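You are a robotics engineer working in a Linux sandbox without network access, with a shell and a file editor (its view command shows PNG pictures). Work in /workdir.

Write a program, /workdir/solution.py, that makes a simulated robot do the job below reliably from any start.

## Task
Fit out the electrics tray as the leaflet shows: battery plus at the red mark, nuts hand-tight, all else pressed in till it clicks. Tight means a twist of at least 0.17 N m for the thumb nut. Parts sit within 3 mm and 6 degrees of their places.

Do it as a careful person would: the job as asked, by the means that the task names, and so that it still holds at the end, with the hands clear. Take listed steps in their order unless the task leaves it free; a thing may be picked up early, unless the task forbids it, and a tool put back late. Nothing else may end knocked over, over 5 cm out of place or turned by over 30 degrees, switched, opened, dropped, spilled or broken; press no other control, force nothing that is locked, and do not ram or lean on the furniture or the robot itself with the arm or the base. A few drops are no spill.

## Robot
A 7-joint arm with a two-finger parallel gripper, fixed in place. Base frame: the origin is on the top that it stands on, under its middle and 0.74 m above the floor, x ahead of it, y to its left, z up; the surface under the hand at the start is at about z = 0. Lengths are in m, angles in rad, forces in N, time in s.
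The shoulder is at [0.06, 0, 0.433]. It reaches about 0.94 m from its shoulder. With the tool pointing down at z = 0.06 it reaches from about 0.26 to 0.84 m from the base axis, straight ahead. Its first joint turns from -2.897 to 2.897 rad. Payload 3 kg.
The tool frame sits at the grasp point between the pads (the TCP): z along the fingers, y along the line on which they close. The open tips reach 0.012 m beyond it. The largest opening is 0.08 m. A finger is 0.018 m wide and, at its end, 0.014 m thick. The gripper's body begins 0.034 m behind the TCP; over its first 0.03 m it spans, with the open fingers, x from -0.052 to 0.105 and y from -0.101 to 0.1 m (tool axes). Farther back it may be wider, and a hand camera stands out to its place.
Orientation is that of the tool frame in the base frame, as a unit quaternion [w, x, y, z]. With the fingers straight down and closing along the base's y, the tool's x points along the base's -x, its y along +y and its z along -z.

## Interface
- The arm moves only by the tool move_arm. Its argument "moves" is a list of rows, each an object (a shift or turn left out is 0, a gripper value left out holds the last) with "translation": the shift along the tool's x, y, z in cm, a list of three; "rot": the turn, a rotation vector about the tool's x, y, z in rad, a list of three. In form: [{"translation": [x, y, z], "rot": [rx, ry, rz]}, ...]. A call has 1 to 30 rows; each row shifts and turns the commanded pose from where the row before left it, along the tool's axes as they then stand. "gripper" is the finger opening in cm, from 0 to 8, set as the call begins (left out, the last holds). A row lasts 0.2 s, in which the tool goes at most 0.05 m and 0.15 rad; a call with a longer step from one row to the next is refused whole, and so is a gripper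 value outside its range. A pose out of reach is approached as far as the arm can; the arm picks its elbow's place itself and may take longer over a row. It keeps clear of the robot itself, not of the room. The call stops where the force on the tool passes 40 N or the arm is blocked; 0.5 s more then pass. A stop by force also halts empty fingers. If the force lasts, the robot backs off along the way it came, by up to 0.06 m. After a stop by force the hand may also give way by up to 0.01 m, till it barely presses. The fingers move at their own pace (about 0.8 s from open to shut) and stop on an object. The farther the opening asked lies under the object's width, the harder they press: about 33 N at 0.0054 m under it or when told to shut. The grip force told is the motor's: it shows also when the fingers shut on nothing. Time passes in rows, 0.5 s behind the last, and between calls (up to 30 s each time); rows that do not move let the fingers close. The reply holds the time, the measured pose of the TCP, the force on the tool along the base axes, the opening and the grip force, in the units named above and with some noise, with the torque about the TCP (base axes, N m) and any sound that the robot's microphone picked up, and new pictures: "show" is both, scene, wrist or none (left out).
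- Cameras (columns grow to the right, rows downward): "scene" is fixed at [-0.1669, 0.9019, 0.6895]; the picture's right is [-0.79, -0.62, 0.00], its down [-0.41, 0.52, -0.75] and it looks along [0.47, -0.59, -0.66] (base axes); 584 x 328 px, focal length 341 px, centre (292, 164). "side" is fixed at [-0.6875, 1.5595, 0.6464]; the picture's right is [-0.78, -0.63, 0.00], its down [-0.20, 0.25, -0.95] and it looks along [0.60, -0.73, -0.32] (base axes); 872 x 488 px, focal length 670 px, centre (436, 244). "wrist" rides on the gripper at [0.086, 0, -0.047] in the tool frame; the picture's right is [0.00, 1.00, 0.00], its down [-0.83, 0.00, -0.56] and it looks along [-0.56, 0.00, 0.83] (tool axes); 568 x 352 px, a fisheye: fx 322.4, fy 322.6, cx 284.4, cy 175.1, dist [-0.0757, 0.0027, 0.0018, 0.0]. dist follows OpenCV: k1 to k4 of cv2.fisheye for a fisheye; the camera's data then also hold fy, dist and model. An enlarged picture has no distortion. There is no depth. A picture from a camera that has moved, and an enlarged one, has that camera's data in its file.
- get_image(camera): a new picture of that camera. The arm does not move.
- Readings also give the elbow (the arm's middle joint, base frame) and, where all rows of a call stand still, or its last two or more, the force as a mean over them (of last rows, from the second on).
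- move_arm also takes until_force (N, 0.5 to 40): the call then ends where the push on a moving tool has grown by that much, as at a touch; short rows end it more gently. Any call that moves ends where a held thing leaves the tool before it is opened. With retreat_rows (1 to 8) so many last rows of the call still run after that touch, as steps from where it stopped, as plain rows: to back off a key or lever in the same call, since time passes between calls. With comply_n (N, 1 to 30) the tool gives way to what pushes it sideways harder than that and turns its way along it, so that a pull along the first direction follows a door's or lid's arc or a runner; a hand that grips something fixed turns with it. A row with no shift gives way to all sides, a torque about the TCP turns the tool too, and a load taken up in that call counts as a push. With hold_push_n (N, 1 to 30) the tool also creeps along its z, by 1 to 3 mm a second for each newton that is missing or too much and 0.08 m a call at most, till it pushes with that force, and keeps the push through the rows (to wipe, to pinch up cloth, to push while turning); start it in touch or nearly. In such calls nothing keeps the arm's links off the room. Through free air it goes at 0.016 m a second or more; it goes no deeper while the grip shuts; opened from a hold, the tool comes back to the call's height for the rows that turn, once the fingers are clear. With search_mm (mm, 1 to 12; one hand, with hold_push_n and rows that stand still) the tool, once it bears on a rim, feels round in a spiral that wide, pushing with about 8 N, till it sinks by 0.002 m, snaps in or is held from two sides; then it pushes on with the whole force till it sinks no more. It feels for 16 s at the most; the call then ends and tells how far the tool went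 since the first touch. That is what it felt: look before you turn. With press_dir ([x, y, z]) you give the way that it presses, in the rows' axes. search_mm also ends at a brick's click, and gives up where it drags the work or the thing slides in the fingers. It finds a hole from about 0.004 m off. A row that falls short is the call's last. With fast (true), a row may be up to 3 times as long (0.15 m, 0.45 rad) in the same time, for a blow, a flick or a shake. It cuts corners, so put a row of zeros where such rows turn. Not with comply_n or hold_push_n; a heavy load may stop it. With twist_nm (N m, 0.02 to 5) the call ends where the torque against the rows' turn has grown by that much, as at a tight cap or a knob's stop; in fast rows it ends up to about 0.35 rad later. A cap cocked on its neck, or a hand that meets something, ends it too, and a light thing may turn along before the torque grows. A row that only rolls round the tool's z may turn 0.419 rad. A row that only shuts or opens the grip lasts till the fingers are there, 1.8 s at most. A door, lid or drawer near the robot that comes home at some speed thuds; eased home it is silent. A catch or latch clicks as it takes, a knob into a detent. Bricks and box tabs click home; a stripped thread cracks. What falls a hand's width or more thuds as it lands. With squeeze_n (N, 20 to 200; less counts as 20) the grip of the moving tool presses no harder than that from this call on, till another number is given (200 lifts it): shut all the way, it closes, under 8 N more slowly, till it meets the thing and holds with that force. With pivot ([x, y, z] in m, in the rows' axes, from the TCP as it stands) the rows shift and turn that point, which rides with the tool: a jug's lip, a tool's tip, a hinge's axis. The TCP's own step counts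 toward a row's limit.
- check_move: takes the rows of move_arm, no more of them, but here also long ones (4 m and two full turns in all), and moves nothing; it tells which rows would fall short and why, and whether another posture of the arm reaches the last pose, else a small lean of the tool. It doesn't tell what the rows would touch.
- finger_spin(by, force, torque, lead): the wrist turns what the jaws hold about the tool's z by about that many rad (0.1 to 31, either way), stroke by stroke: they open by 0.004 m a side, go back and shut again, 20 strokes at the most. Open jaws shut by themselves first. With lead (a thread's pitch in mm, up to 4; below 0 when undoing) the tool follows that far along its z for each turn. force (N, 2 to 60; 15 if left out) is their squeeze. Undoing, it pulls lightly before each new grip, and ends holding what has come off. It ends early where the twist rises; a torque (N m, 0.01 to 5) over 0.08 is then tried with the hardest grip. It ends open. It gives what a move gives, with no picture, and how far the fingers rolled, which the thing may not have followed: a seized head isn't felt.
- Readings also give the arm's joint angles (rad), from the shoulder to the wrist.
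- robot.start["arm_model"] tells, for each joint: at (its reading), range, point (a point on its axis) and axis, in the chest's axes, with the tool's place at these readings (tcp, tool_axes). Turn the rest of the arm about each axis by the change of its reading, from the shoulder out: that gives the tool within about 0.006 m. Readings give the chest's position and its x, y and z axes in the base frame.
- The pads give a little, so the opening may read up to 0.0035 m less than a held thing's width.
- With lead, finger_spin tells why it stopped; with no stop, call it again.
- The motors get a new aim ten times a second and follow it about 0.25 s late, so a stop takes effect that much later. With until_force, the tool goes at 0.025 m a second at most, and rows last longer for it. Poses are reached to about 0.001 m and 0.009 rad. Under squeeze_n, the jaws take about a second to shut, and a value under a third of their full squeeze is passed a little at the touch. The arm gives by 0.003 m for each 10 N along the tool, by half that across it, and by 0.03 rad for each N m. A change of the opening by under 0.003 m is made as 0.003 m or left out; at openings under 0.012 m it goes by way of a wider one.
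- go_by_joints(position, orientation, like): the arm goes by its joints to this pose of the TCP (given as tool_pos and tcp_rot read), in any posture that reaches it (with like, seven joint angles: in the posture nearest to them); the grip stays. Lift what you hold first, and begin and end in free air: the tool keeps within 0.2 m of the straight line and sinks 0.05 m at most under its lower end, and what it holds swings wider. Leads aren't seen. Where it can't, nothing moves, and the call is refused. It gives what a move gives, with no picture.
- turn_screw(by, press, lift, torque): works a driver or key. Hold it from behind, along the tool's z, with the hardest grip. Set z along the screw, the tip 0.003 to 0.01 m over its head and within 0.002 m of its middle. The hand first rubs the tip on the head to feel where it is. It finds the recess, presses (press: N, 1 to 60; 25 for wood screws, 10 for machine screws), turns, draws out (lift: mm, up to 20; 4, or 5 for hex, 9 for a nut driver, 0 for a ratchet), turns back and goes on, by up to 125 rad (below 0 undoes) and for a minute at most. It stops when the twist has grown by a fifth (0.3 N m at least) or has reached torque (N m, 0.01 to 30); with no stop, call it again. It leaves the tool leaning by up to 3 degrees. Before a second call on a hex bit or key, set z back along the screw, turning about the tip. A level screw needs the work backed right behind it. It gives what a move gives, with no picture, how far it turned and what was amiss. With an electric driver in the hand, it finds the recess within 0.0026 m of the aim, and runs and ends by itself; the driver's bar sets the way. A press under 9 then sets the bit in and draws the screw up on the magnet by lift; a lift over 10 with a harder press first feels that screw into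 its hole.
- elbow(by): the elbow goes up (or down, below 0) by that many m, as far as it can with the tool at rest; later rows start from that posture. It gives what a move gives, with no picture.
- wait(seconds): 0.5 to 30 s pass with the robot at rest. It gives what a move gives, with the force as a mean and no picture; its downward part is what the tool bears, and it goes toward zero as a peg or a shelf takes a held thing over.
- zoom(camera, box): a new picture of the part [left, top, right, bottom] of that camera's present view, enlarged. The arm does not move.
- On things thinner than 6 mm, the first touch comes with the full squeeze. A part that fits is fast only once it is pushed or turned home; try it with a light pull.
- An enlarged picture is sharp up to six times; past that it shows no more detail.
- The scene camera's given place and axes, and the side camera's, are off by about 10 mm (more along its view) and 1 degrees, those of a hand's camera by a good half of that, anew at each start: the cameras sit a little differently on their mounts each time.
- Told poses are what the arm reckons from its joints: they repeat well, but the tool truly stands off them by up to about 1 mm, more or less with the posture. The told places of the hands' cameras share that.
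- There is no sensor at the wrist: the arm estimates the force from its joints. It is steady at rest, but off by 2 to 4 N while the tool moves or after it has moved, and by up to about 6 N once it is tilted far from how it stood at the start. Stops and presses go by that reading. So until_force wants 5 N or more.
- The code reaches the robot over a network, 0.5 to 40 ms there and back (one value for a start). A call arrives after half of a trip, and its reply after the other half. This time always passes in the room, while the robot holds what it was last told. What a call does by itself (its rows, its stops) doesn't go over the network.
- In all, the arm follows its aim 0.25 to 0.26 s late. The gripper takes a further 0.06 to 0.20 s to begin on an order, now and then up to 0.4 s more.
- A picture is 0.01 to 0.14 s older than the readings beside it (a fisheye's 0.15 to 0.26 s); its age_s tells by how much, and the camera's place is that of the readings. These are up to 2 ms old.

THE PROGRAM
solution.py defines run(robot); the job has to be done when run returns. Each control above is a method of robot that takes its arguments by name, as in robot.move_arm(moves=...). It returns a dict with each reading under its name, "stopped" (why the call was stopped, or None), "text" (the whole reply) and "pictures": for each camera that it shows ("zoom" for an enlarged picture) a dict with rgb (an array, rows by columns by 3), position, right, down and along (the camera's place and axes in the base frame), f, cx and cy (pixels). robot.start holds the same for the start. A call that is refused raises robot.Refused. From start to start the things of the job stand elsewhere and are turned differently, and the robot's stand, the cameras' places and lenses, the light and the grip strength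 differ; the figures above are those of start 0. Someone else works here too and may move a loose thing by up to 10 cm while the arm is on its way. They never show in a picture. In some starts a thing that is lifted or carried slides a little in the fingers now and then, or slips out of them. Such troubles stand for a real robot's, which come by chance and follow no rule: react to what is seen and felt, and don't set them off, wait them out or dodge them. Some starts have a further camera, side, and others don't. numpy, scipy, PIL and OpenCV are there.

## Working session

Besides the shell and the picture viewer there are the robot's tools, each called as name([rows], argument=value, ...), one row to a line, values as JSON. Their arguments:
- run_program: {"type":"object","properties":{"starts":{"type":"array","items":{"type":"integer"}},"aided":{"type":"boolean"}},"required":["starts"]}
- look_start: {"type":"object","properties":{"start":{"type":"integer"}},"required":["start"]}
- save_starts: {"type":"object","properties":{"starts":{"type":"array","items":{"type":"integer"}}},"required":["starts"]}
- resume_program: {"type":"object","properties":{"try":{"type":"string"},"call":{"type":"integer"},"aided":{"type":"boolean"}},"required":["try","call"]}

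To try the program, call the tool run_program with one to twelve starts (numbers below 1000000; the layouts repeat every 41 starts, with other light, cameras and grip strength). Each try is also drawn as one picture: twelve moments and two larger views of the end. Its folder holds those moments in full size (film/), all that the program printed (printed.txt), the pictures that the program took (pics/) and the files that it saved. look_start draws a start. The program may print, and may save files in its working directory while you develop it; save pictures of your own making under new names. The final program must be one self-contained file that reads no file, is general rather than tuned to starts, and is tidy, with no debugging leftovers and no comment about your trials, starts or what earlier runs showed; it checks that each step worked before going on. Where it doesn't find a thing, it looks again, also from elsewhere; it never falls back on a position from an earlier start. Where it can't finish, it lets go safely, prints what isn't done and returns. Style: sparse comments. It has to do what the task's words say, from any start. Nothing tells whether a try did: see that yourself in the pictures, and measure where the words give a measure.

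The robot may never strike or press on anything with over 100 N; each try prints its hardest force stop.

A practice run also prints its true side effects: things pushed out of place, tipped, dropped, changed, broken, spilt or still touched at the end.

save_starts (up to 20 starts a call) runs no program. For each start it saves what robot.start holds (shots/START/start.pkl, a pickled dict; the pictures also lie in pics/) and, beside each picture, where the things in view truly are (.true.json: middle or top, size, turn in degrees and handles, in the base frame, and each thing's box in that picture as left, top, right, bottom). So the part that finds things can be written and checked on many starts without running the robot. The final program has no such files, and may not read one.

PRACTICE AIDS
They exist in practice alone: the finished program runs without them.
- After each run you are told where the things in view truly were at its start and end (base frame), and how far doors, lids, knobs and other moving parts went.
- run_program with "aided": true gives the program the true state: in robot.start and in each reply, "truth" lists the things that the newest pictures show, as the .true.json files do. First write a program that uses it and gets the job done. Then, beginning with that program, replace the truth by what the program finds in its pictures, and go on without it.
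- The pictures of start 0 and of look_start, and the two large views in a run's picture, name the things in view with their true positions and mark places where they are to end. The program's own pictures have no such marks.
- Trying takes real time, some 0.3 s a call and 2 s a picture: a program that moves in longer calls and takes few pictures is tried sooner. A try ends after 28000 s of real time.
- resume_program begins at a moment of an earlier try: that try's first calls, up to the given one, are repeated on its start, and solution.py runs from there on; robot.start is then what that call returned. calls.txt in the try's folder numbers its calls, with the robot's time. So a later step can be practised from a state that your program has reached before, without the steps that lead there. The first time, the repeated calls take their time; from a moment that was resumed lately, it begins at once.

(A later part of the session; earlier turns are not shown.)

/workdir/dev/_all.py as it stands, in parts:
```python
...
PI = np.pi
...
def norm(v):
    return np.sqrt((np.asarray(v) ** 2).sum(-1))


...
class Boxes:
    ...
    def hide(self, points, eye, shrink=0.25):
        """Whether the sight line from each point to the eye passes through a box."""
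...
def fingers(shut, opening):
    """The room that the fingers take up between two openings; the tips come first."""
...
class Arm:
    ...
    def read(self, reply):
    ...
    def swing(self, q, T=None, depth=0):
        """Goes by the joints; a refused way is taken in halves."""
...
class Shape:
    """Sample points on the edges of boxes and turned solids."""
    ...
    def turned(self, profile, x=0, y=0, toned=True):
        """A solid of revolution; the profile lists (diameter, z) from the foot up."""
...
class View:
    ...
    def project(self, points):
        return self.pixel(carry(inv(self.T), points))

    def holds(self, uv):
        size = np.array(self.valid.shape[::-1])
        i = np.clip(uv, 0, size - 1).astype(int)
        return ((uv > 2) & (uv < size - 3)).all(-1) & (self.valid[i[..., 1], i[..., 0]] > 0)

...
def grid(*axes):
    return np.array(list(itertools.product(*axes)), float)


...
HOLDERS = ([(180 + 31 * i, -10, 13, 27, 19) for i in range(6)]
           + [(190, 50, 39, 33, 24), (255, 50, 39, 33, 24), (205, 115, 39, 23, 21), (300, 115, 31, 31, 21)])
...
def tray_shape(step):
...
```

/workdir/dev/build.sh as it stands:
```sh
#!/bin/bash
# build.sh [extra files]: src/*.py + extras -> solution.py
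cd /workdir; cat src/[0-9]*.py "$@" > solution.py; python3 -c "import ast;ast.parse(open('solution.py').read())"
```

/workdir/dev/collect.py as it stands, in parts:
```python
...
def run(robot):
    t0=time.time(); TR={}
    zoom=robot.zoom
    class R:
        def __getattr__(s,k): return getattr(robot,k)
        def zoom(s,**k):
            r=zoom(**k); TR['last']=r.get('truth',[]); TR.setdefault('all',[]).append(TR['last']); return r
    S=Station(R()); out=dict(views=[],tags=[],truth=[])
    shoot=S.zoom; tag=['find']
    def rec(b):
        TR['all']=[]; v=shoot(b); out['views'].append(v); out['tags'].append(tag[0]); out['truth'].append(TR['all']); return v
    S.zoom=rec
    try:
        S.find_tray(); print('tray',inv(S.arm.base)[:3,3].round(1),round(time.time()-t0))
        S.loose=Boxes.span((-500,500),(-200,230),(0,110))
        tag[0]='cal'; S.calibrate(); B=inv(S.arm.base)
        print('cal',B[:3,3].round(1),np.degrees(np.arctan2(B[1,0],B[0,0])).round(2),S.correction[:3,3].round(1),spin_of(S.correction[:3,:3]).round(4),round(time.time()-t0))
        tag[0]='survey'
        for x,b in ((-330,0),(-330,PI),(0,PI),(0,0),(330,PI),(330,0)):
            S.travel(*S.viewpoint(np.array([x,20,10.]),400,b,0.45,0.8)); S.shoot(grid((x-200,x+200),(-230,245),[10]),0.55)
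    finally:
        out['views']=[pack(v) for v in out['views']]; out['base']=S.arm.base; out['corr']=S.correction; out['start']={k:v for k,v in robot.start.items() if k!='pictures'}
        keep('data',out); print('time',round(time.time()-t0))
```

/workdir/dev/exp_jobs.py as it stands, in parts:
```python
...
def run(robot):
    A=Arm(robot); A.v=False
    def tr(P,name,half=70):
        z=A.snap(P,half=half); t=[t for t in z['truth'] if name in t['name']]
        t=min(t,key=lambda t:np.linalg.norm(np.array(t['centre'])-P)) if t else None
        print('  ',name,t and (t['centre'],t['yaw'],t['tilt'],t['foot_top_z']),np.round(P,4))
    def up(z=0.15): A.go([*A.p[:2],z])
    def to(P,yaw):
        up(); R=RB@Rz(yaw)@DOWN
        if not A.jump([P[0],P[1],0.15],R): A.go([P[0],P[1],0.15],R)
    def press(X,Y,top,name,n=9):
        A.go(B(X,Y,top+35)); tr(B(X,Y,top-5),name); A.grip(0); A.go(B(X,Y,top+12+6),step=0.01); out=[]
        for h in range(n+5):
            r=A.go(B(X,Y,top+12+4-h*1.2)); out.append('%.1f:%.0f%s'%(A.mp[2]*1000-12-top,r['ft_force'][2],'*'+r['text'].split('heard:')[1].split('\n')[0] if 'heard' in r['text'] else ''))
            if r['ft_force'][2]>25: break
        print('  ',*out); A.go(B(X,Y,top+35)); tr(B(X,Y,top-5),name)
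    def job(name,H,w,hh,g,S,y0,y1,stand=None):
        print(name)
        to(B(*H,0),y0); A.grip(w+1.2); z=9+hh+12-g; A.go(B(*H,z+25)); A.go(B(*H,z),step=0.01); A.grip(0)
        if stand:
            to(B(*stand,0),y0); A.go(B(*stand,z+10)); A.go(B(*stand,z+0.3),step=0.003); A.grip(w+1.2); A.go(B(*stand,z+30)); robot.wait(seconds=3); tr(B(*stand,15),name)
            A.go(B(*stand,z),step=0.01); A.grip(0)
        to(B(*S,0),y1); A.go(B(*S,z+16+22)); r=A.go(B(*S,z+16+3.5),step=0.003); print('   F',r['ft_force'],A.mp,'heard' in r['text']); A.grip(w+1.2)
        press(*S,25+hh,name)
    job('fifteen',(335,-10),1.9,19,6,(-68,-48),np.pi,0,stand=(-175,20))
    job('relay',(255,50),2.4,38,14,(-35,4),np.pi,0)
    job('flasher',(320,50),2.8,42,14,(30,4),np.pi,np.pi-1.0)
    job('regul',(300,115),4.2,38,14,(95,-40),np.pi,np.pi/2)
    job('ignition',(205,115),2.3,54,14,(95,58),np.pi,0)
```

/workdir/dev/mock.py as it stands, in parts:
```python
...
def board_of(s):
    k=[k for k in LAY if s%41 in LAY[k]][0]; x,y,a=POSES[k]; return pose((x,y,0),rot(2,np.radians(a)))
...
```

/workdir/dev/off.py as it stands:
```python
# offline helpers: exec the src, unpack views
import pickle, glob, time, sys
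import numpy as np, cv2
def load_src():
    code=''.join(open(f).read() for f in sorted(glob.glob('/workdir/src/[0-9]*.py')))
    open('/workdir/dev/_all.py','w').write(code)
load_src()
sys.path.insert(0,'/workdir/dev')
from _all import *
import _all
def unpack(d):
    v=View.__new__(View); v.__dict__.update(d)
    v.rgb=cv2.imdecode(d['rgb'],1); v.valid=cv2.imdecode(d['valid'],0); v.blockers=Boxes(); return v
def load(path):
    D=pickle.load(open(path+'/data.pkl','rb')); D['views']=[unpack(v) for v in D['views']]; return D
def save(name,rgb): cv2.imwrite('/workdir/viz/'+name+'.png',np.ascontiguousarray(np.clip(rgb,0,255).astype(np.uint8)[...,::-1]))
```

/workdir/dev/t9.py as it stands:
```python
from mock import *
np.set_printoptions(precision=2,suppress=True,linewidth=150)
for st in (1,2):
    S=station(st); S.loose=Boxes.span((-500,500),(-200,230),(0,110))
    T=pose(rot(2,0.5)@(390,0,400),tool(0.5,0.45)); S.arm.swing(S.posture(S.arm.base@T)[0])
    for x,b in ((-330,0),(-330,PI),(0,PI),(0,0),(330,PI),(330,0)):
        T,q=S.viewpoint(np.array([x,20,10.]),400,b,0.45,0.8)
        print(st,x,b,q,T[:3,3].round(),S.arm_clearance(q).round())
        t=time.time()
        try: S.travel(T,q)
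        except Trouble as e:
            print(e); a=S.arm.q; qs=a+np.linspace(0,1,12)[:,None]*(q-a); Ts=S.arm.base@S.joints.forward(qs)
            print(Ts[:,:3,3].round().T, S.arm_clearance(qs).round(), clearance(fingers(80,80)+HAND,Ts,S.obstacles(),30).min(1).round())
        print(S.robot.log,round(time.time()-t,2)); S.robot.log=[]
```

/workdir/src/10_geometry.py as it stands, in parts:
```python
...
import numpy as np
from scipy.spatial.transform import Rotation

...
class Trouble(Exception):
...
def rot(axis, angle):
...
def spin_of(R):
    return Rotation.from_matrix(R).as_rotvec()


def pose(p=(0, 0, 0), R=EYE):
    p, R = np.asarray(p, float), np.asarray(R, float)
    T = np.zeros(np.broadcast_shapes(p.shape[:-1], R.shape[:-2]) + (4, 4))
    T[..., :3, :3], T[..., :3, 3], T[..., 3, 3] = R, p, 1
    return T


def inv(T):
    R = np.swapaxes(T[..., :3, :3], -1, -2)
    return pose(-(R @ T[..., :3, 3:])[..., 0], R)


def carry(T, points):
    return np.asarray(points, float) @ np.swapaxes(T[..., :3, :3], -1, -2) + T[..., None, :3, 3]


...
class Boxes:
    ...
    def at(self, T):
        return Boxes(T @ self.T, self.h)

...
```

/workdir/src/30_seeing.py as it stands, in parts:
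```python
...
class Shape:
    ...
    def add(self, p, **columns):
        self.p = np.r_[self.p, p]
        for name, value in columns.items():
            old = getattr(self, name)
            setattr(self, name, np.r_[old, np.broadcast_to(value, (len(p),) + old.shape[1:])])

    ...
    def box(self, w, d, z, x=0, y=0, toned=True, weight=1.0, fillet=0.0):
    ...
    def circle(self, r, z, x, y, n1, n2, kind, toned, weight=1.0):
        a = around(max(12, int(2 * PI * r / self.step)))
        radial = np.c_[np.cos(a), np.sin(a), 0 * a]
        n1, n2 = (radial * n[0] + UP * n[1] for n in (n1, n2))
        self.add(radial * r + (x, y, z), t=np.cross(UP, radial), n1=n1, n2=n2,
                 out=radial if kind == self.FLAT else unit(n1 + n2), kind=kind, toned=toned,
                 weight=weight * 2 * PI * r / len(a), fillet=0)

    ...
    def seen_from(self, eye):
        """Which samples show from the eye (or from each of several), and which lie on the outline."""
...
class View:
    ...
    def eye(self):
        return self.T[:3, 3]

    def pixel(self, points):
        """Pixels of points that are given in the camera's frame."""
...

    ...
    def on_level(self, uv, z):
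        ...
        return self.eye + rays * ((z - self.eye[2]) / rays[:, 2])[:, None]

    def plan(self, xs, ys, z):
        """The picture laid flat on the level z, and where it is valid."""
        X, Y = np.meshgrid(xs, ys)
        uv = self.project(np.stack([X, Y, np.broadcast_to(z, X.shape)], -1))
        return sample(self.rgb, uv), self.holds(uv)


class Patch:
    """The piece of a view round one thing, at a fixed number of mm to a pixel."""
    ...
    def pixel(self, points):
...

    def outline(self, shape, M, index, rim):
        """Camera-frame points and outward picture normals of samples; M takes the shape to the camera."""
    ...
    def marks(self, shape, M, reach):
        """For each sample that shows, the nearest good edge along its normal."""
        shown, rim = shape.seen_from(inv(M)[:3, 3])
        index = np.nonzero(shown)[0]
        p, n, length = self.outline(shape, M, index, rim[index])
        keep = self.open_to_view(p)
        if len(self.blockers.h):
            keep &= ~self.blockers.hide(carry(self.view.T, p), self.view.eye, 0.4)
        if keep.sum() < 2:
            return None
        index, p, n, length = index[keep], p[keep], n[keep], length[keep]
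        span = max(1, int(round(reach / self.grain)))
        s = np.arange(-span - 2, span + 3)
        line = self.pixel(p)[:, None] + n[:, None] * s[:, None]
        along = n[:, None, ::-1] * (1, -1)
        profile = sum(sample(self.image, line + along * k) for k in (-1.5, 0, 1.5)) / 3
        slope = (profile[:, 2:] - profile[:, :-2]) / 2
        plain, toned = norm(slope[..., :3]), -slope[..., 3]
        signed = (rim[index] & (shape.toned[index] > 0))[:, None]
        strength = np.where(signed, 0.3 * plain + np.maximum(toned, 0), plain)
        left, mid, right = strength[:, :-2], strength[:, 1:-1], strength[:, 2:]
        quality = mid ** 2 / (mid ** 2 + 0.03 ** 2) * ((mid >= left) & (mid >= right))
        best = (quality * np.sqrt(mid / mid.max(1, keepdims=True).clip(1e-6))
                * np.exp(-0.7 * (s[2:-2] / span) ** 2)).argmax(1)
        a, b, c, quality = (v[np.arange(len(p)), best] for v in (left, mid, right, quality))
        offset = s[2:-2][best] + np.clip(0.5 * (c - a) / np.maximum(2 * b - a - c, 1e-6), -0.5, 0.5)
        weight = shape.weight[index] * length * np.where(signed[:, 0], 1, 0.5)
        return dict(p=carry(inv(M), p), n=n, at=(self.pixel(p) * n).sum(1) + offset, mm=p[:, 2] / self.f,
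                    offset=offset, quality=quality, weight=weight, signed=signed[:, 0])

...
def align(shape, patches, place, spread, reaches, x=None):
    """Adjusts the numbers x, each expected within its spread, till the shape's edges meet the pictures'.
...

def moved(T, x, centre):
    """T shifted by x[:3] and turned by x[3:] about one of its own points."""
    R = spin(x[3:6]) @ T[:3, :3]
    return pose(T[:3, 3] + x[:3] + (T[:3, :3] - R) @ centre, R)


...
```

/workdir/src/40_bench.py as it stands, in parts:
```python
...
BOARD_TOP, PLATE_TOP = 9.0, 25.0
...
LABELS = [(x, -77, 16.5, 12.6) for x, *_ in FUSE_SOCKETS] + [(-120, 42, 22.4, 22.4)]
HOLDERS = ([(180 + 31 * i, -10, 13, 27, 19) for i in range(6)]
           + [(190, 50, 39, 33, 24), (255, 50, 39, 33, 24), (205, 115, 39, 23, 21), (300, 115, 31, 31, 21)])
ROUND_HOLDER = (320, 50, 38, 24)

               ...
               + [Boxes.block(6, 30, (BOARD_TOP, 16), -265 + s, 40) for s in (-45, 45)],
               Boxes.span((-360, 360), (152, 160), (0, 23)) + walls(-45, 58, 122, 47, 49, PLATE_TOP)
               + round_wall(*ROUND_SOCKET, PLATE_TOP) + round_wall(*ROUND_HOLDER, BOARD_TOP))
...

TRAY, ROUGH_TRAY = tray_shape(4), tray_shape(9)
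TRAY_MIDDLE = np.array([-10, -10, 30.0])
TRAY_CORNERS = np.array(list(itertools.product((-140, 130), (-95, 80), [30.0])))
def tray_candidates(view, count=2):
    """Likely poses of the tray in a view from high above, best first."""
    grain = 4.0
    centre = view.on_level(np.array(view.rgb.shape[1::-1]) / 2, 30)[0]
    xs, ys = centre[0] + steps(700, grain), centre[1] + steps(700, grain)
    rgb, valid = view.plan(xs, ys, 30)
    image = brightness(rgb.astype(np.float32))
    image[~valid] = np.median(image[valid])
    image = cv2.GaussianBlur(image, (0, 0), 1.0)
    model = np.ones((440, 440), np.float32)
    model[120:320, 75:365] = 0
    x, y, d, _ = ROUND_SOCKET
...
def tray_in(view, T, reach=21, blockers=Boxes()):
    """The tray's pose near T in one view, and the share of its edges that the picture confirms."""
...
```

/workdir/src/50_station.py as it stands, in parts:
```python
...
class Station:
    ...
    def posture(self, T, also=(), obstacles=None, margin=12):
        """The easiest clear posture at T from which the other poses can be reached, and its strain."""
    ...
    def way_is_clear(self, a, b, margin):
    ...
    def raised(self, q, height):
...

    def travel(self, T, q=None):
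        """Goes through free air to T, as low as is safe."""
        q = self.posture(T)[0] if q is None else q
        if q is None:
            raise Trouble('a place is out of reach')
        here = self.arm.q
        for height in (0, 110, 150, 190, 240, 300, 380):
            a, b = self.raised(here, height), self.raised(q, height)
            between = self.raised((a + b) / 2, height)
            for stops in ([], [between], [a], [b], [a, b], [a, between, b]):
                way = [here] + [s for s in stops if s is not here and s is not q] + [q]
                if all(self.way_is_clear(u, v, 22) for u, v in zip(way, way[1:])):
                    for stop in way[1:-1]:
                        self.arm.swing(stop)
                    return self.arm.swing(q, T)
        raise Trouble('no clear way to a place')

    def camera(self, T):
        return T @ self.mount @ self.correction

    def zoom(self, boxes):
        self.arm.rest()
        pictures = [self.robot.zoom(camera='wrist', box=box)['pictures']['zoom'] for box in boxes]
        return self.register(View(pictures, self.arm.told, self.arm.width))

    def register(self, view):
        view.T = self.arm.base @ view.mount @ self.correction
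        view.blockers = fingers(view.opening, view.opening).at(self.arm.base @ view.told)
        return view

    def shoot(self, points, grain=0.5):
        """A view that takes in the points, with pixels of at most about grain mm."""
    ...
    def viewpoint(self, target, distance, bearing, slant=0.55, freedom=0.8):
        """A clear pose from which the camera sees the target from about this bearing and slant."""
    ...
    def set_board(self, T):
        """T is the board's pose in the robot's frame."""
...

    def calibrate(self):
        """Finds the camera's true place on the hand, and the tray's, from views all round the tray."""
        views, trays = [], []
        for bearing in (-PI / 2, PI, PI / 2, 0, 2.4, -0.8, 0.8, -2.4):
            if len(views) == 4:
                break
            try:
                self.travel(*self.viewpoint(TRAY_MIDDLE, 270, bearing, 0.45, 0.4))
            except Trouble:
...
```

```bash
cd /workdir && python3 - <<'EOF'
s=open('src/50_station.py').read()
a=s.index("    def travel"); b=s.index("    def camera")
s=s[:a]+'''    def travel(self, T, q=None):
        """Goes through free air to T, as low as is safe."""
        q = self.posture(T)[0] if q is None else q
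        if q is None:
            raise Trouble('a place is out of reach')
        stops = [self.arm.q, q]
        if not self.way_is_clear(*stops, 22):
            ends = stops + [(self.arm.q + q) / 2]
            stops += [self.raised(end, height) for end in ends for height in (110, 150, 200, 280, 380)]
            stops += [np.r_[end[0], 0, 0, 2.1, end[4:]] for end in ends] + [np.r_[end[0], 0, 0, 2.1, 0, 1, end[6]] for end in ends]
        stops = np.array(stops)
        lengths = abs(stops[:, None] - stops).max(-1) + 0.5
        checked = set()
        while True:
            before = dijkstra(lengths, indices=1, return_predecessors=True)[1]
            if before[0] < 0:
                raise Trouble('no clear way to a place')
            way = [0]
            while way[-1] != 1:
                way.append(before[way[-1]])
            for leg in zip(way, way[1:]):
                if leg not in checked and not self.way_is_clear(*stops[list(leg)], 22):
                    lengths[leg] = lengths[leg[::-1]] = 0
                    break
                checked.add(leg)
            else:
                for i in way[1:-1]:
                    self.arm.swing(stops[i])
                return self.arm.swing(q, T)

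'''+s[b:]
open('src/50_station.py','w').write(s)
s=open('src/10_geometry.py').read()
s=s.replace("from scipy.spatial","from scipy.sparse.csgraph import dijkstra\nfrom scipy.spatial")
open('src/10_geometry.py','w').write(s)
s=open('src/30_seeing.py').read()
s=s.replace("offset=offset, quality=quality, weight=weight, signed=signed[:, 0])","offset=offset, quality=quality, weight=weight, signed=signed[:, 0], index=index)")
open('src/30_seeing.py','w').write(s)
EOF
cd dev; python3 t9.py | tail -14
cat > /workdir/dev/dims.py <<'EOF'
from mock import *
np.set_printoptions(precision=2,suppress=True,linewidth=170)
def draw(img,view,shape,T,colour=(0,255,0),off=(0,0),k=1):
    M=inv(view.T)@T; shown,rim=shape.seen_from(inv(M)[:3,3]); idx=np.nonzero(shown)[0]
    p,n,_=Patch.outline(None,shape,M,idx,rim[idx])
    for u in (view.pixel(p)-off+0.5)*k-0.5:
        if abs(u).max()<1e4: cv2.circle(img,(int(round(u[0]*16)),int(round(u[1]*16))),12,colour,-1,cv2.LINE_AA,4)
def crop(view,centre,radius,size,shapes=()):
    m=carry(inv(view.T),[centre])[0]; h=radius*view.f/m[2]; lo=view.pixel(m)-h; k=size/2/h
    img=cv2.warpAffine(view.rgb,np.c_[np.eye(2)*k,(0.5-lo)*k-0.5],(size,size),flags=cv2.INTER_CUBIC)
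    for shape,T in shapes: draw(img,view,shape,T,off=lo,k=k)
    return img
def fit_dims(build,x,items,spread=1.5,reaches=(2,1.5,1,0.7),refit=None):
    """items: list of [patches,T]"""
    x=np.array(x,float); n=len(x)
    for reach in reaches:
        shape=build(x); D=[]
        for j in range(n):
            y=x.copy(); y[j]+=1e-4; s2=build(y)
            if len(s2.p)!=len(shape.p): y[j]-=2e-4; s2=build(y); D.append((s2.p-shape.p)/-1e-4)
            else: D.append((s2.p-shape.p)/1e-4)
        D=np.array(D); A=np.eye(n)/spread**2; b=np.zeros(n)
        for it in items:
            if refit is not None: it[1]=refit(shape,it[0],it[1],reach)
            patches,T=it[:2]; Js=[];rs=[];ws=[]
            for pa in patches:
                M=inv(pa.view.T)@T; m=pa.marks(shape,M,reach)
                if not m: continue
                f=lambda p,M=M:((pa.pixel(carry(M,p))*m['n']).sum(1)-m['at'])*m['mm']
                r=f(m['p']); J=[(f(m['p']+D[j][m['index']]*1e-3)-r)*1e3 for j in range(n)]
                if refit is not None: J+=[(f(m['p'],inv(pa.view.T)@moved(T,np.r_[d,0,0,0,0][:6]*1e-3 if k<2 else np.r_[0,0,0,0,0,1e-4],np.zeros(3)))-r)*1e3 for k,d in enumerate(np.eye(3)[:,:2])]
                Js.append(np.transpose(J)); rs.append(r); ws.append(m['quality']*m['weight']/(1+(r/(0.35*reach))**2)**1.5)
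            if not Js: continue
            J,r,w=np.vstack(Js),np.concatenate(rs),np.concatenate(ws); H=J.T*w@J; g=J.T*w@r
            if refit is not None:
                K=H[:n,n:]@np.linalg.inv(H[n:,n:]+1e-3*np.eye(3)); g=g[:n]-K@g[n:]; H=H[:n,:n]-K@H[n:,:n]
            A+=H; b+=g
        x-=np.linalg.solve(A,b)*1.3
    return x
def runs():
    R={}
    for p in sorted(glob.glob('/workdir/runs/*/data.pkl')):
        if int(p.split('/')[-2][:3])>=28: R[int(p.split('start')[1].split('/')[0])]=p[:-9]
    return R
def recal(D,start,shape,true_yaw=True):
    views=[v for v,t in zip(D['views'],D['tags']) if t!='find']
    base=D['base']; corr=D['corr']; zero=np.zeros(3)
    mounts=base@np.array([v.mount for v in views])
    for v in views: v.T=base@v.mount@corr; v.blockers=fingers(v.opening,v.opening).at(base@v.told)
    board=lambda x:pose((x[6],x[7],0),rot(2,x[8]))
    place=lambda x:inv(mounts@moved(np.eye(4),x,zero))@board(x)
    x=np.r_[corr[:3,3],spin_of(corr[:3,:3]),0,0,0]
    patches=[Patch(v,v.on_level(np.array(v.rgb.shape[1::-1])/2,20)[0],600,brightness,0.3) for v in views]
    x=align(shape,patches,place,[6,6,12,.015,.015,.015,30,30,.1],(4,4,3,2,1.5,1,0.7),x)
    D['corr']=moved(np.eye(4),x,zero); D['base']=inv(board(x))@base
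    for v in views: v.T=D['base']@v.mount@D['corr']; v.blockers=fingers(v.opening,v.opening).at(D['base']@v.told)
    B=inv(D['base']); Bt=board_of(start)
    print(start,(B-Bt)[:2,3],np.degrees(spin_of(B[:3,:3]@Bt[:3,:3].T)[2]).round(2),x[:3],x[3:6]*1000)
    return views,patches
EOF
cat > t10.py <<'EOF'
from dims import *
def static(step):
    s=tray_shape(step)
    for x,y,w,d,top in HOLDERS: s.box(w,d,(9,top),x,y,toned=False)
    s.box(720,270,(0,9),0,25,toned=False)
    return s
ST=static(6)
R=runs()
for st in (3,0,5,11,12,17):
    D=load(R[st]); views,patches=recal(D,st,ST)
    if st==3:
        v=views[8]; save('a',crop(v,np.array([250,40,10.]),130,1200,[(ST,np.eye(4))]))
EOF
python3 t10.py
```

```text
1 330 0 [-1.05 -0.76  0.38  2.82  0.39  1.24 -2.72] [536.  60. 378.] 46.0
[('j', 1.0), ('j', 1.0)] 0.03
2 -330 0 [ 0.37  0.38 -0.01  1.84  0.    0.92 -0.43] [-243.   20.  323.] 118.0
[('j', 0.8), ('j', 0.7)] 0.0
2 -330 3.141592653589793 [ 0.2   0.69  0.29  1.39 -0.16  0.95 -3.42] [-370.   20.  333.] 117.0
[('j', 3.0)] 0.01
2 0 3.141592653589793 [ 0.26  0.04 -0.09  2.32  0.01  0.78 -3.36] [-80.  54. 323.] 140.0
[('j', 0.9)] 0.0
2 0 0 [-0.03 -0.4   0.    2.79  0.    0.75 -0.81] [ 87.  20. 323.] 64.0
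[('j', 2.6)] 0.01
2 330 3.141592653589793 [ 0.6  -0.56 -0.9   2.78 -0.68  1.02 -3.46] [185.  49. 299.] 65.0
[('j', 2.6)] 0.01
2 330 0 [-1.22 -0.85 -0.01  2.85 -0.    1.14 -2.01] [461.  20. 413.] 37.0
[('j', 0.9), ('j', 0.9)] 0.02
3 [-1.1  -1.52] -0.09 [-1.8   2.65 -9.48] [ 6.18 -5.71 -3.7 ]
0 [ 1.6 -0.1] -0.03 [-2.07  5.31 -0.87] [ 2.56 -8.79  2.99]
5 [-0.86  0.56] 0.55 [ 4.05  2.89 -0.32] [-11.55   1.2   -3.19]
11 [-0.5  -0.61] -0.42 [1.96 0.97 6.82] [ 0.65  1.74 14.77]
12 [-0.21 -0.57] -0.03 [-1.06  0.75 -0.91] [ 7.59  7.35 -0.64]
17 [-2.1  -0.16] -0.04 [-0.79 -6.04  0.88] [-17.37  -7.43  -0.88]
```

View /workdir/viz/a.png

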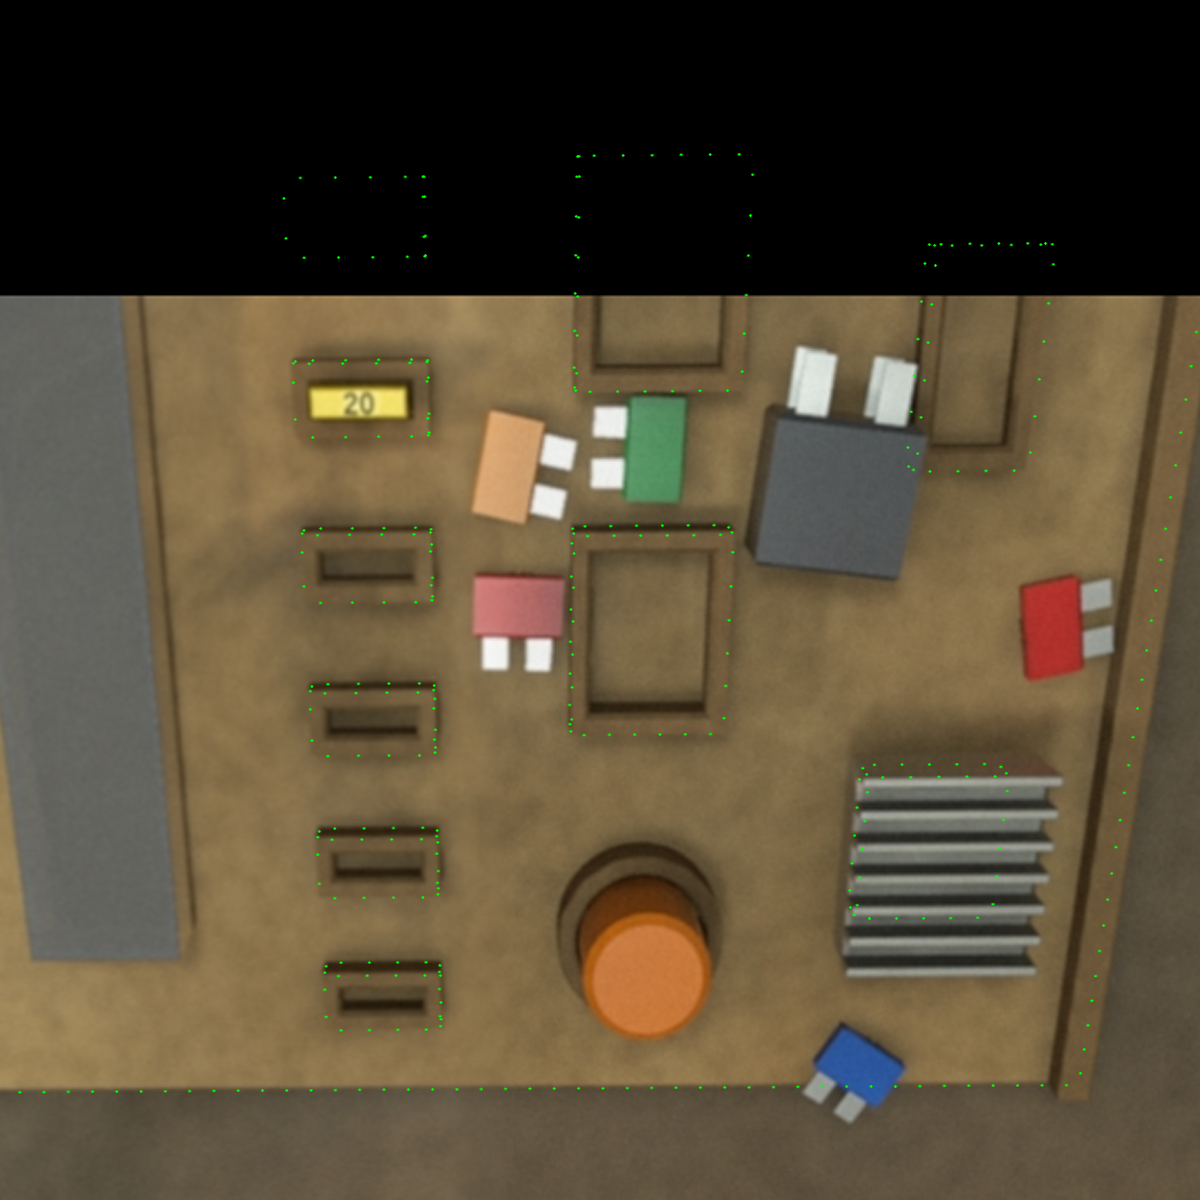

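```bash
cd /workdir/dev && sed -i 's/(4,4,3,2,1.5,1,0.7)/(9,9,7,7,5,4,3,2,1.5,1,0.7)/' dims.py && cat > t10.py <<'EOF'
from dims import *
def build(x):
    s=Shape(5)
    fw,fd,ft,fx0,fp,fy, rw,rd,rt,rx0,rx1,ry, iw,id_,it,ix,iy, ld,lt,lx,ly, bx0,bx1,by0,by1,ry0,ry1,rtop,rx=x[:29]
    for i in range(6): s.box(fw,fd,(9,ft),fx0+fp*i,fy,toned=False)
    for xx in (rx0,rx1): s.box(rw,rd,(9,rt),xx,ry,toned=False)
    s.box(iw,id_,(9,it),ix,iy,toned=False)
    s.turned([(ld,9),(ld,lt)],lx,ly,toned=False)
    s.box(bx1-bx0,by1-by0,(0,9),(bx0+bx1)/2,(by0+by1)/2,toned=False)
    s.box(2*rx,ry1-ry0,(9,rtop),0,(ry0+ry1)/2,toned=False)
    return s
x0=[13,27,19,180,31,-10, 39,33,24,190,255,50, 39,23,21,205,115, 38,24,320,50, -360,360,-110,160,152,160,23,360]
def static(step):
    s=tray_shape(step)
    for x,y,w,d,top in HOLDERS: s.box(w,d,(9,top),x,y,toned=False)
    s.box(720,270,(0,9),0,25,toned=False)
    return s
ST=static(6)
R=runs(); items=[]
for st in (3,0,5,11,12,17,6):
    D=load(R[st]); views,patches=recal(D,st,ST); items.append([patches[4:],np.eye(4)])
    pickle.dump((D['base'],D['corr']),open('/workdir/dev/cal_%d.pkl'%st,'wb'))
x=fit_dims(build,x0,items,reaches=(3,3,2,2,1.5,1.5,1,1,0.7))
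print(x)
vs=items[0][0]; 
save('a',np.hstack([crop(vs[k].view,np.array([250,60,10.]),105,800,[(build(x),np.eye(4))]) for k in (2,5)]))
EOF
python3 t10.py
```

```text
3 [-1.1  -1.52] -0.09 [-1.8   2.65 -9.48] [ 6.17 -5.71 -3.7 ]
0 [ 1.6 -0.1] -0.03 [-2.06  5.31 -0.87] [ 2.57 -8.8   2.96]
5 [-0.86  0.57] 0.05 [ 4.39  2.9  -0.44] [-11.73  -1.32   4.96]
11 [-0.45 -0.5 ] -0.03 [1.87 1.26 6.61] [1.94 3.12 8.16]
12 [-0.21 -0.57] -0.03 [-1.06  0.75 -0.91] [ 7.59  7.35 -0.63]
17 [-2.1  -0.16] -0.04 [-0.79 -6.04  0.88] [-17.37  -7.44  -0.88]
6 [0.05 1.61] -0.04 [-2.12  0.7  10.51] [  8.47   3.49 -11.2 ]
[  13.5    27.88   18.08  179.93   31.01   -9.85   39.65   33.83   22.63  189.95  254.96   49.9    39.63   23.81   16.71  205.03  115.01   37.95   22.51  319.98   50.04
 -359.86  359.59 -109.55  159.23  152.2   159.83   19.28  359.59]
```

```bash
cd /workdir/dev && python3 - <<'EOF'
s=open('/workdir/src/40_bench.py').read()
s=s.replace("(180 + 31 * i, -10, 13, 27, 19)","(180 + 31 * i, -10, 13.8, 28, 18.2)")
s=s.replace("[(190, 50, 39, 33, 24), (255, 50, 39, 33, 24), (205, 115, 39, 23, 21), (300, 115, 31, 31, 21)]","[(190, 50, 39.8, 33.8, 22.7), (255, 50, 39.8, 33.8, 22.7), (205, 115, 39.8, 23.8, 17), (300, 115, 32, 32, 17)]")
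s=s.replace("ROUND_HOLDER = (320, 50, 38, 24)","ROUND_HOLDER = (320, 50, 38, 22.7)").replace("(152, 160), (0, 23))","(152, 160), (0, 19.3))")
s=s.replace('''TRAY, ROUGH_TRAY = tray_shape(4), tray_shape(9)''','''def bench_shape():
    shape = tray_shape(6).box(720, 270, (0, BOARD_TOP), 0, 25, toned=False)
    for x, y, w, d, top in HOLDERS[:-1]:
        shape.box(w, d, (BOARD_TOP, top), x, y, toned=False)
    return shape


TRAY, ROUGH_TRAY, BENCH = tray_shape(4), tray_shape(9), bench_shape()''')
open('/workdir/src/40_bench.py','w').write(s)
EOF
cat >> dims.py <<'EOF'
import os
SHORT={'scooter battery':'battery','hold-down bar':'bar','five amp fuse':'fuse5','ten amp fuse':'fuse10','fifteen amp fuse':'fuse15','twenty amp fuse':'fuse20','thirty amp fuse':'fuse30','thumb nut':'nut','terminal cap':'cap','square relay':'relay','ignition unit':'ignition','finned regulator':'regulator','round flasher':'flasher','fuse cover':'cover'}
def truth_of(D,start):
    out={}; B=inv(board_of(start))
    for L in D['truth']:
        for l in L:
            for t in l:
                if t['name'] not in SHORT: continue
                c=carry(B,[np.array(t['centre'])*1000])[0]
                if not any(k[0]==t['name'] and norm(c-o['c'])<4 for k,o in out.items()):
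                    out[t['name'],tuple(t['centre'])]=dict(name=SHORT[t['name']],c=c,yaw=np.radians(t['yaw'])+np.arctan2(B[1,0],B[0,0]),tilt=t['tilt'],ft=np.array(t['foot_top_z'])*1000)
    return list(out.values())
def data(start):
    D=load(runs()[start]); f='/workdir/dev/cal_%d.pkl'%start
    if not os.path.exists(f):
        recal(D,start,BENCH); pickle.dump((D['base'],D['corr']),open(f,'wb'))
    D['base'],D['corr']=pickle.load(open(f,'rb'))
    views=[v for v,t in zip(D['views'],D['tags']) if t!='find']
    for v in views: v.T=D['base']@v.mount@D['corr']; v.blockers=fingers(v.opening,v.opening).at(D['base']@v.told)
    return views,truth_of(D,start)
def seen(views,c):
    return [v for v in views if v.holds(v.project(c+grid((-15,15),(-15,15),[0]))).all() and not v.blockers.hide(c[None],v.eye)[0]]
EOF
cat > t11.py <<'EOF'
from dims import *
rows=[]
want={'relay':6,'ignition':6,'regulator':6,'flasher':6,'nut':3,'cap':6,'bar':3}
got={k:[] for k in want}
for st in (1,0,7,11,12,10,6,8,5,4):
    views,tr=data(st)
    for t in tr:
        k=t['name']
        if k in want and len(got[k])<want[k] and (t['tilt']>5 or k in('nut','bar') or (k!='cap' and len(got[k])%3==2)):
            vs=seen(views,t['c'])
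            if vs:
                im=crop(vs[-1],t['c'],{'nut':22,'cap':16,'bar':85}.get(k,38),250); im=np.clip(im*1.4,0,255).astype(np.uint8)
                cv2.putText(im,'%d t%d z%d-%d'%(st,t['tilt'],*t['ft']),(2,14),0,0.5,(255,255,255)); got[k].append(im)
ims=sum(got.values(),[]); ims+=[ims[0]*0]*(-len(ims)%6)
save('a',np.vstack([np.hstack(ims[i:i+6]) for i in range(0,len(ims),6)]))
EOF
python3 t11.py
```

```text
1 [ 1.04 -0.28] 0.02 [ 1.46 -2.23 11.29] [-5.12 -4.06 -0.21]
7 [0.59 0.07] 0.01 [-3.55  2.59  0.68] [-6.94  2.98 -2.1 ]
10 [ 1.85 -0.95] 0.01 [-1.54 -1.41 12.13] [-9.  -3.7  5.8]
8 [-1.22  0.58] 0.02 [-4.05  2.53 -2.95] [-3.61  2.29  7.77]
4 [-0.72  0.71] -0.03 [0.72 3.62 2.3 ] [ 1.76  2.06 -1.48]
```

View /workdir/viz/a.png

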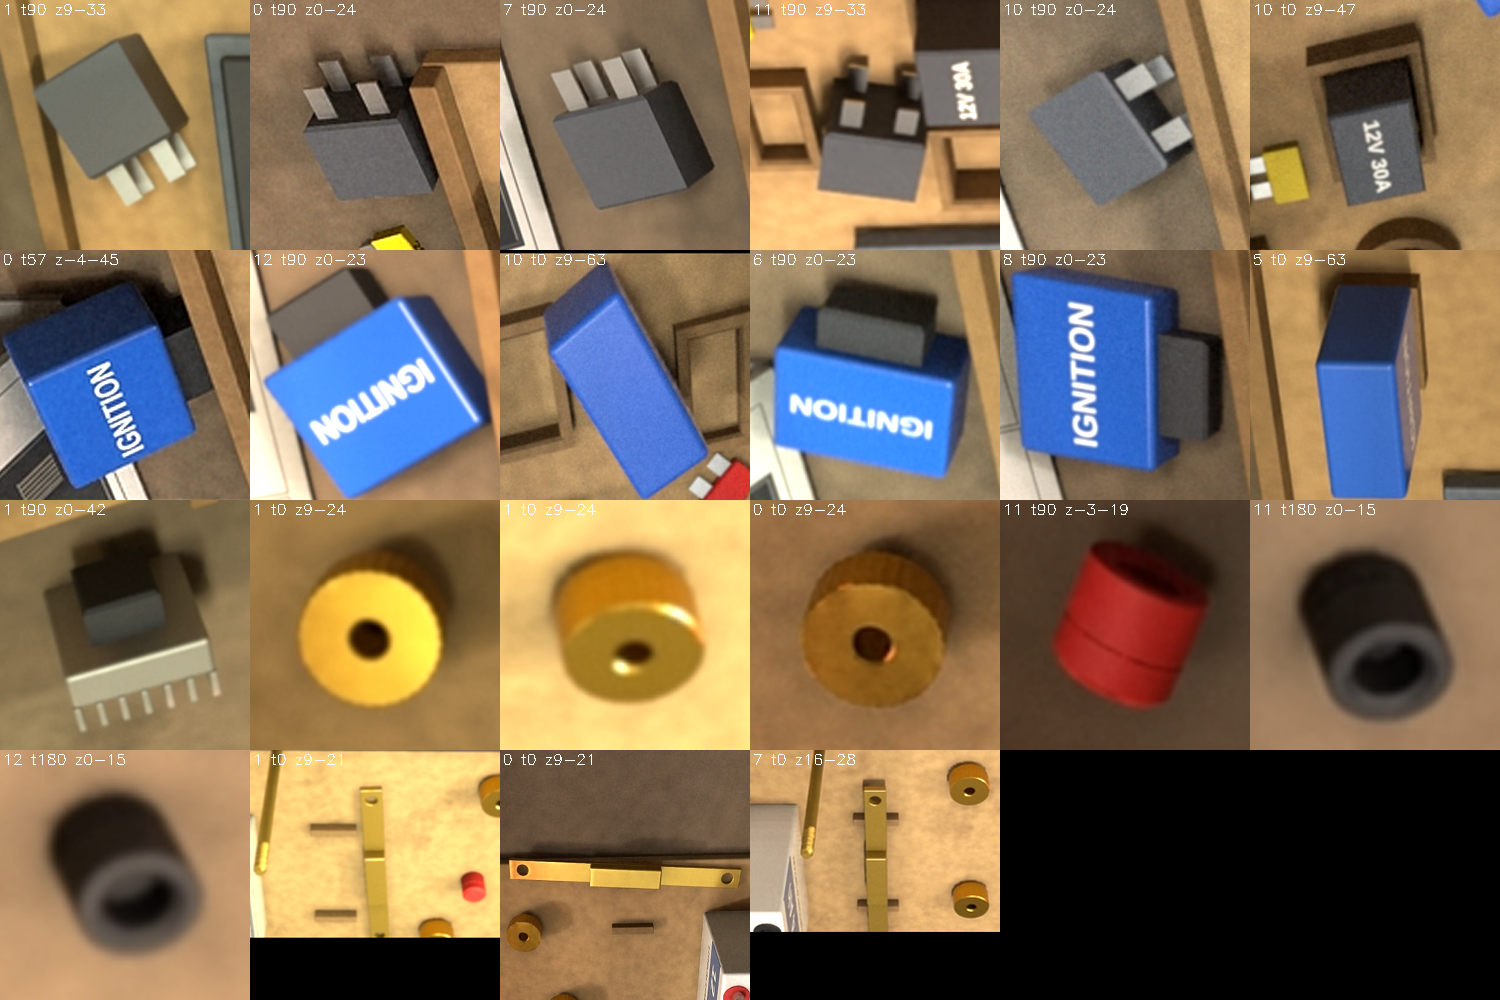

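```bash
cd /workdir && python3 - <<'EOF'
s=open('src/50_station.py').read()
a=s.index("    def calibrate")
s=s[:a]+'''    def survey(self):
        """Views of the whole bench, from both sides."""
        views = []
        for x, bearing in ((-330, 0), (-330, PI), (0, PI), (0, 0), (330, PI), (330, 0)):
            try:
                self.travel(*self.viewpoint(np.array([x, 20.0, 10]), 400, bearing, 0.45))
            except Trouble:
                continue
            views.append(self.shoot(grid((x - 200, x + 200), (-230, 245), [10]), 0.55))
        return views

    def calibrate(self):
        """Finds the camera's true place on the hand and the board's on the table; returns the views taken."""
        views, trays = [], []
        for bearing in (-PI / 2, PI, PI / 2, 0, 2.4, -0.8, 0.8, -2.4):
            aside = rot(2, bearing)[:, 1] * 70 * (-1) ** len(views)
            try:
                self.travel(*self.viewpoint(TRAY_MIDDLE + aside, 280, bearing, 0.45, 0.4))
            except Trouble:
                continue
            view = self.shoot(TRAY_CORNERS)
            T, share = tray_in(view, np.eye(4))
            if share > 0.4:
                views.append(view)
                trays.append(inv(view.T) @ T)
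            if len(views) == 4:
                break
        if len(views) < 3:
            raise Trouble('the tray could not be measured')

        def board(x):
            return pose((x[6], x[7], 0), rot(2, x[8]))

        def place(x):
            return inv(self.arm.base @ np.array([view.mount for view in views]) @ moved(np.eye(4), x)) @ board(x)

        def adopt(x):
            self.correction = moved(np.eye(4), x)
            self.set_board(inv(self.arm.base) @ board(x))
            for view in views:
                self.register(view)
            x[6:] = 0

        spread = np.array([6, 6, 12, 0.015, 0.015, 0.015, 30, 30, 0.1])
        probes = TRAY_MIDDLE + grid((-90, 90), (-50, 50), [0])
        x = np.zeros(9)
        for _ in range(3):
            miss = [carry(place(x + d), probes).ravel() for d in np.r_[[0 * x], np.diag(spread * 1e-3)]]
            J, r = np.transpose(miss[1:] - miss[0]) * 1e3, miss[0] - carry(np.array(trays), probes).ravel()
            x += np.linalg.solve(J.T @ J + np.eye(9), -J.T @ r - x / spread) * spread
        adopt(x)
        views += self.survey()
        patches = [Patch(view, view.middle(), 600, brightness) for view in views]
        adopt(align(BENCH, patches, place, spread, (5, 4, 3, 2, 1.5, 1, 0.7), x))
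        return views
'''
open('src/50_station.py','w').write(s)
s=open('src/30_seeing.py').read()
s=s.replace("def moved(T, x, centre):","def moved(T, x, centre=np.zeros(3)):")
s=s.replace('''    def plan(self''','''    def middle(self):
        return self.on_level(np.array(self.rgb.shape[1::-1]) / 2, 20)[0]

    def plan(self''')
open('src/30_seeing.py','w').write(s)
s=open('src/40_bench.py').read()
s=s.replace("centre = view.on_level(np.array(view.rgb.shape[1::-1]) / 2, 30)[0]","centre = view.middle()")
open('src/40_bench.py','w').write(s)
s=open('dev/collect.py').read()
a=s.index("        tag[0]='survey'"); b=s.index("    finally")
s=s[:a]+s[b:]
s=s.replace("; print('tray',inv(S.arm.base)[:3,3].round(1),round(time.time()-t0))","").replace("; print('time',round(time.time()-t0))","")
open('dev/collect.py','w').write(s)
EOF
dev/build.sh dev/collect.py
```

```text
(no output)
```

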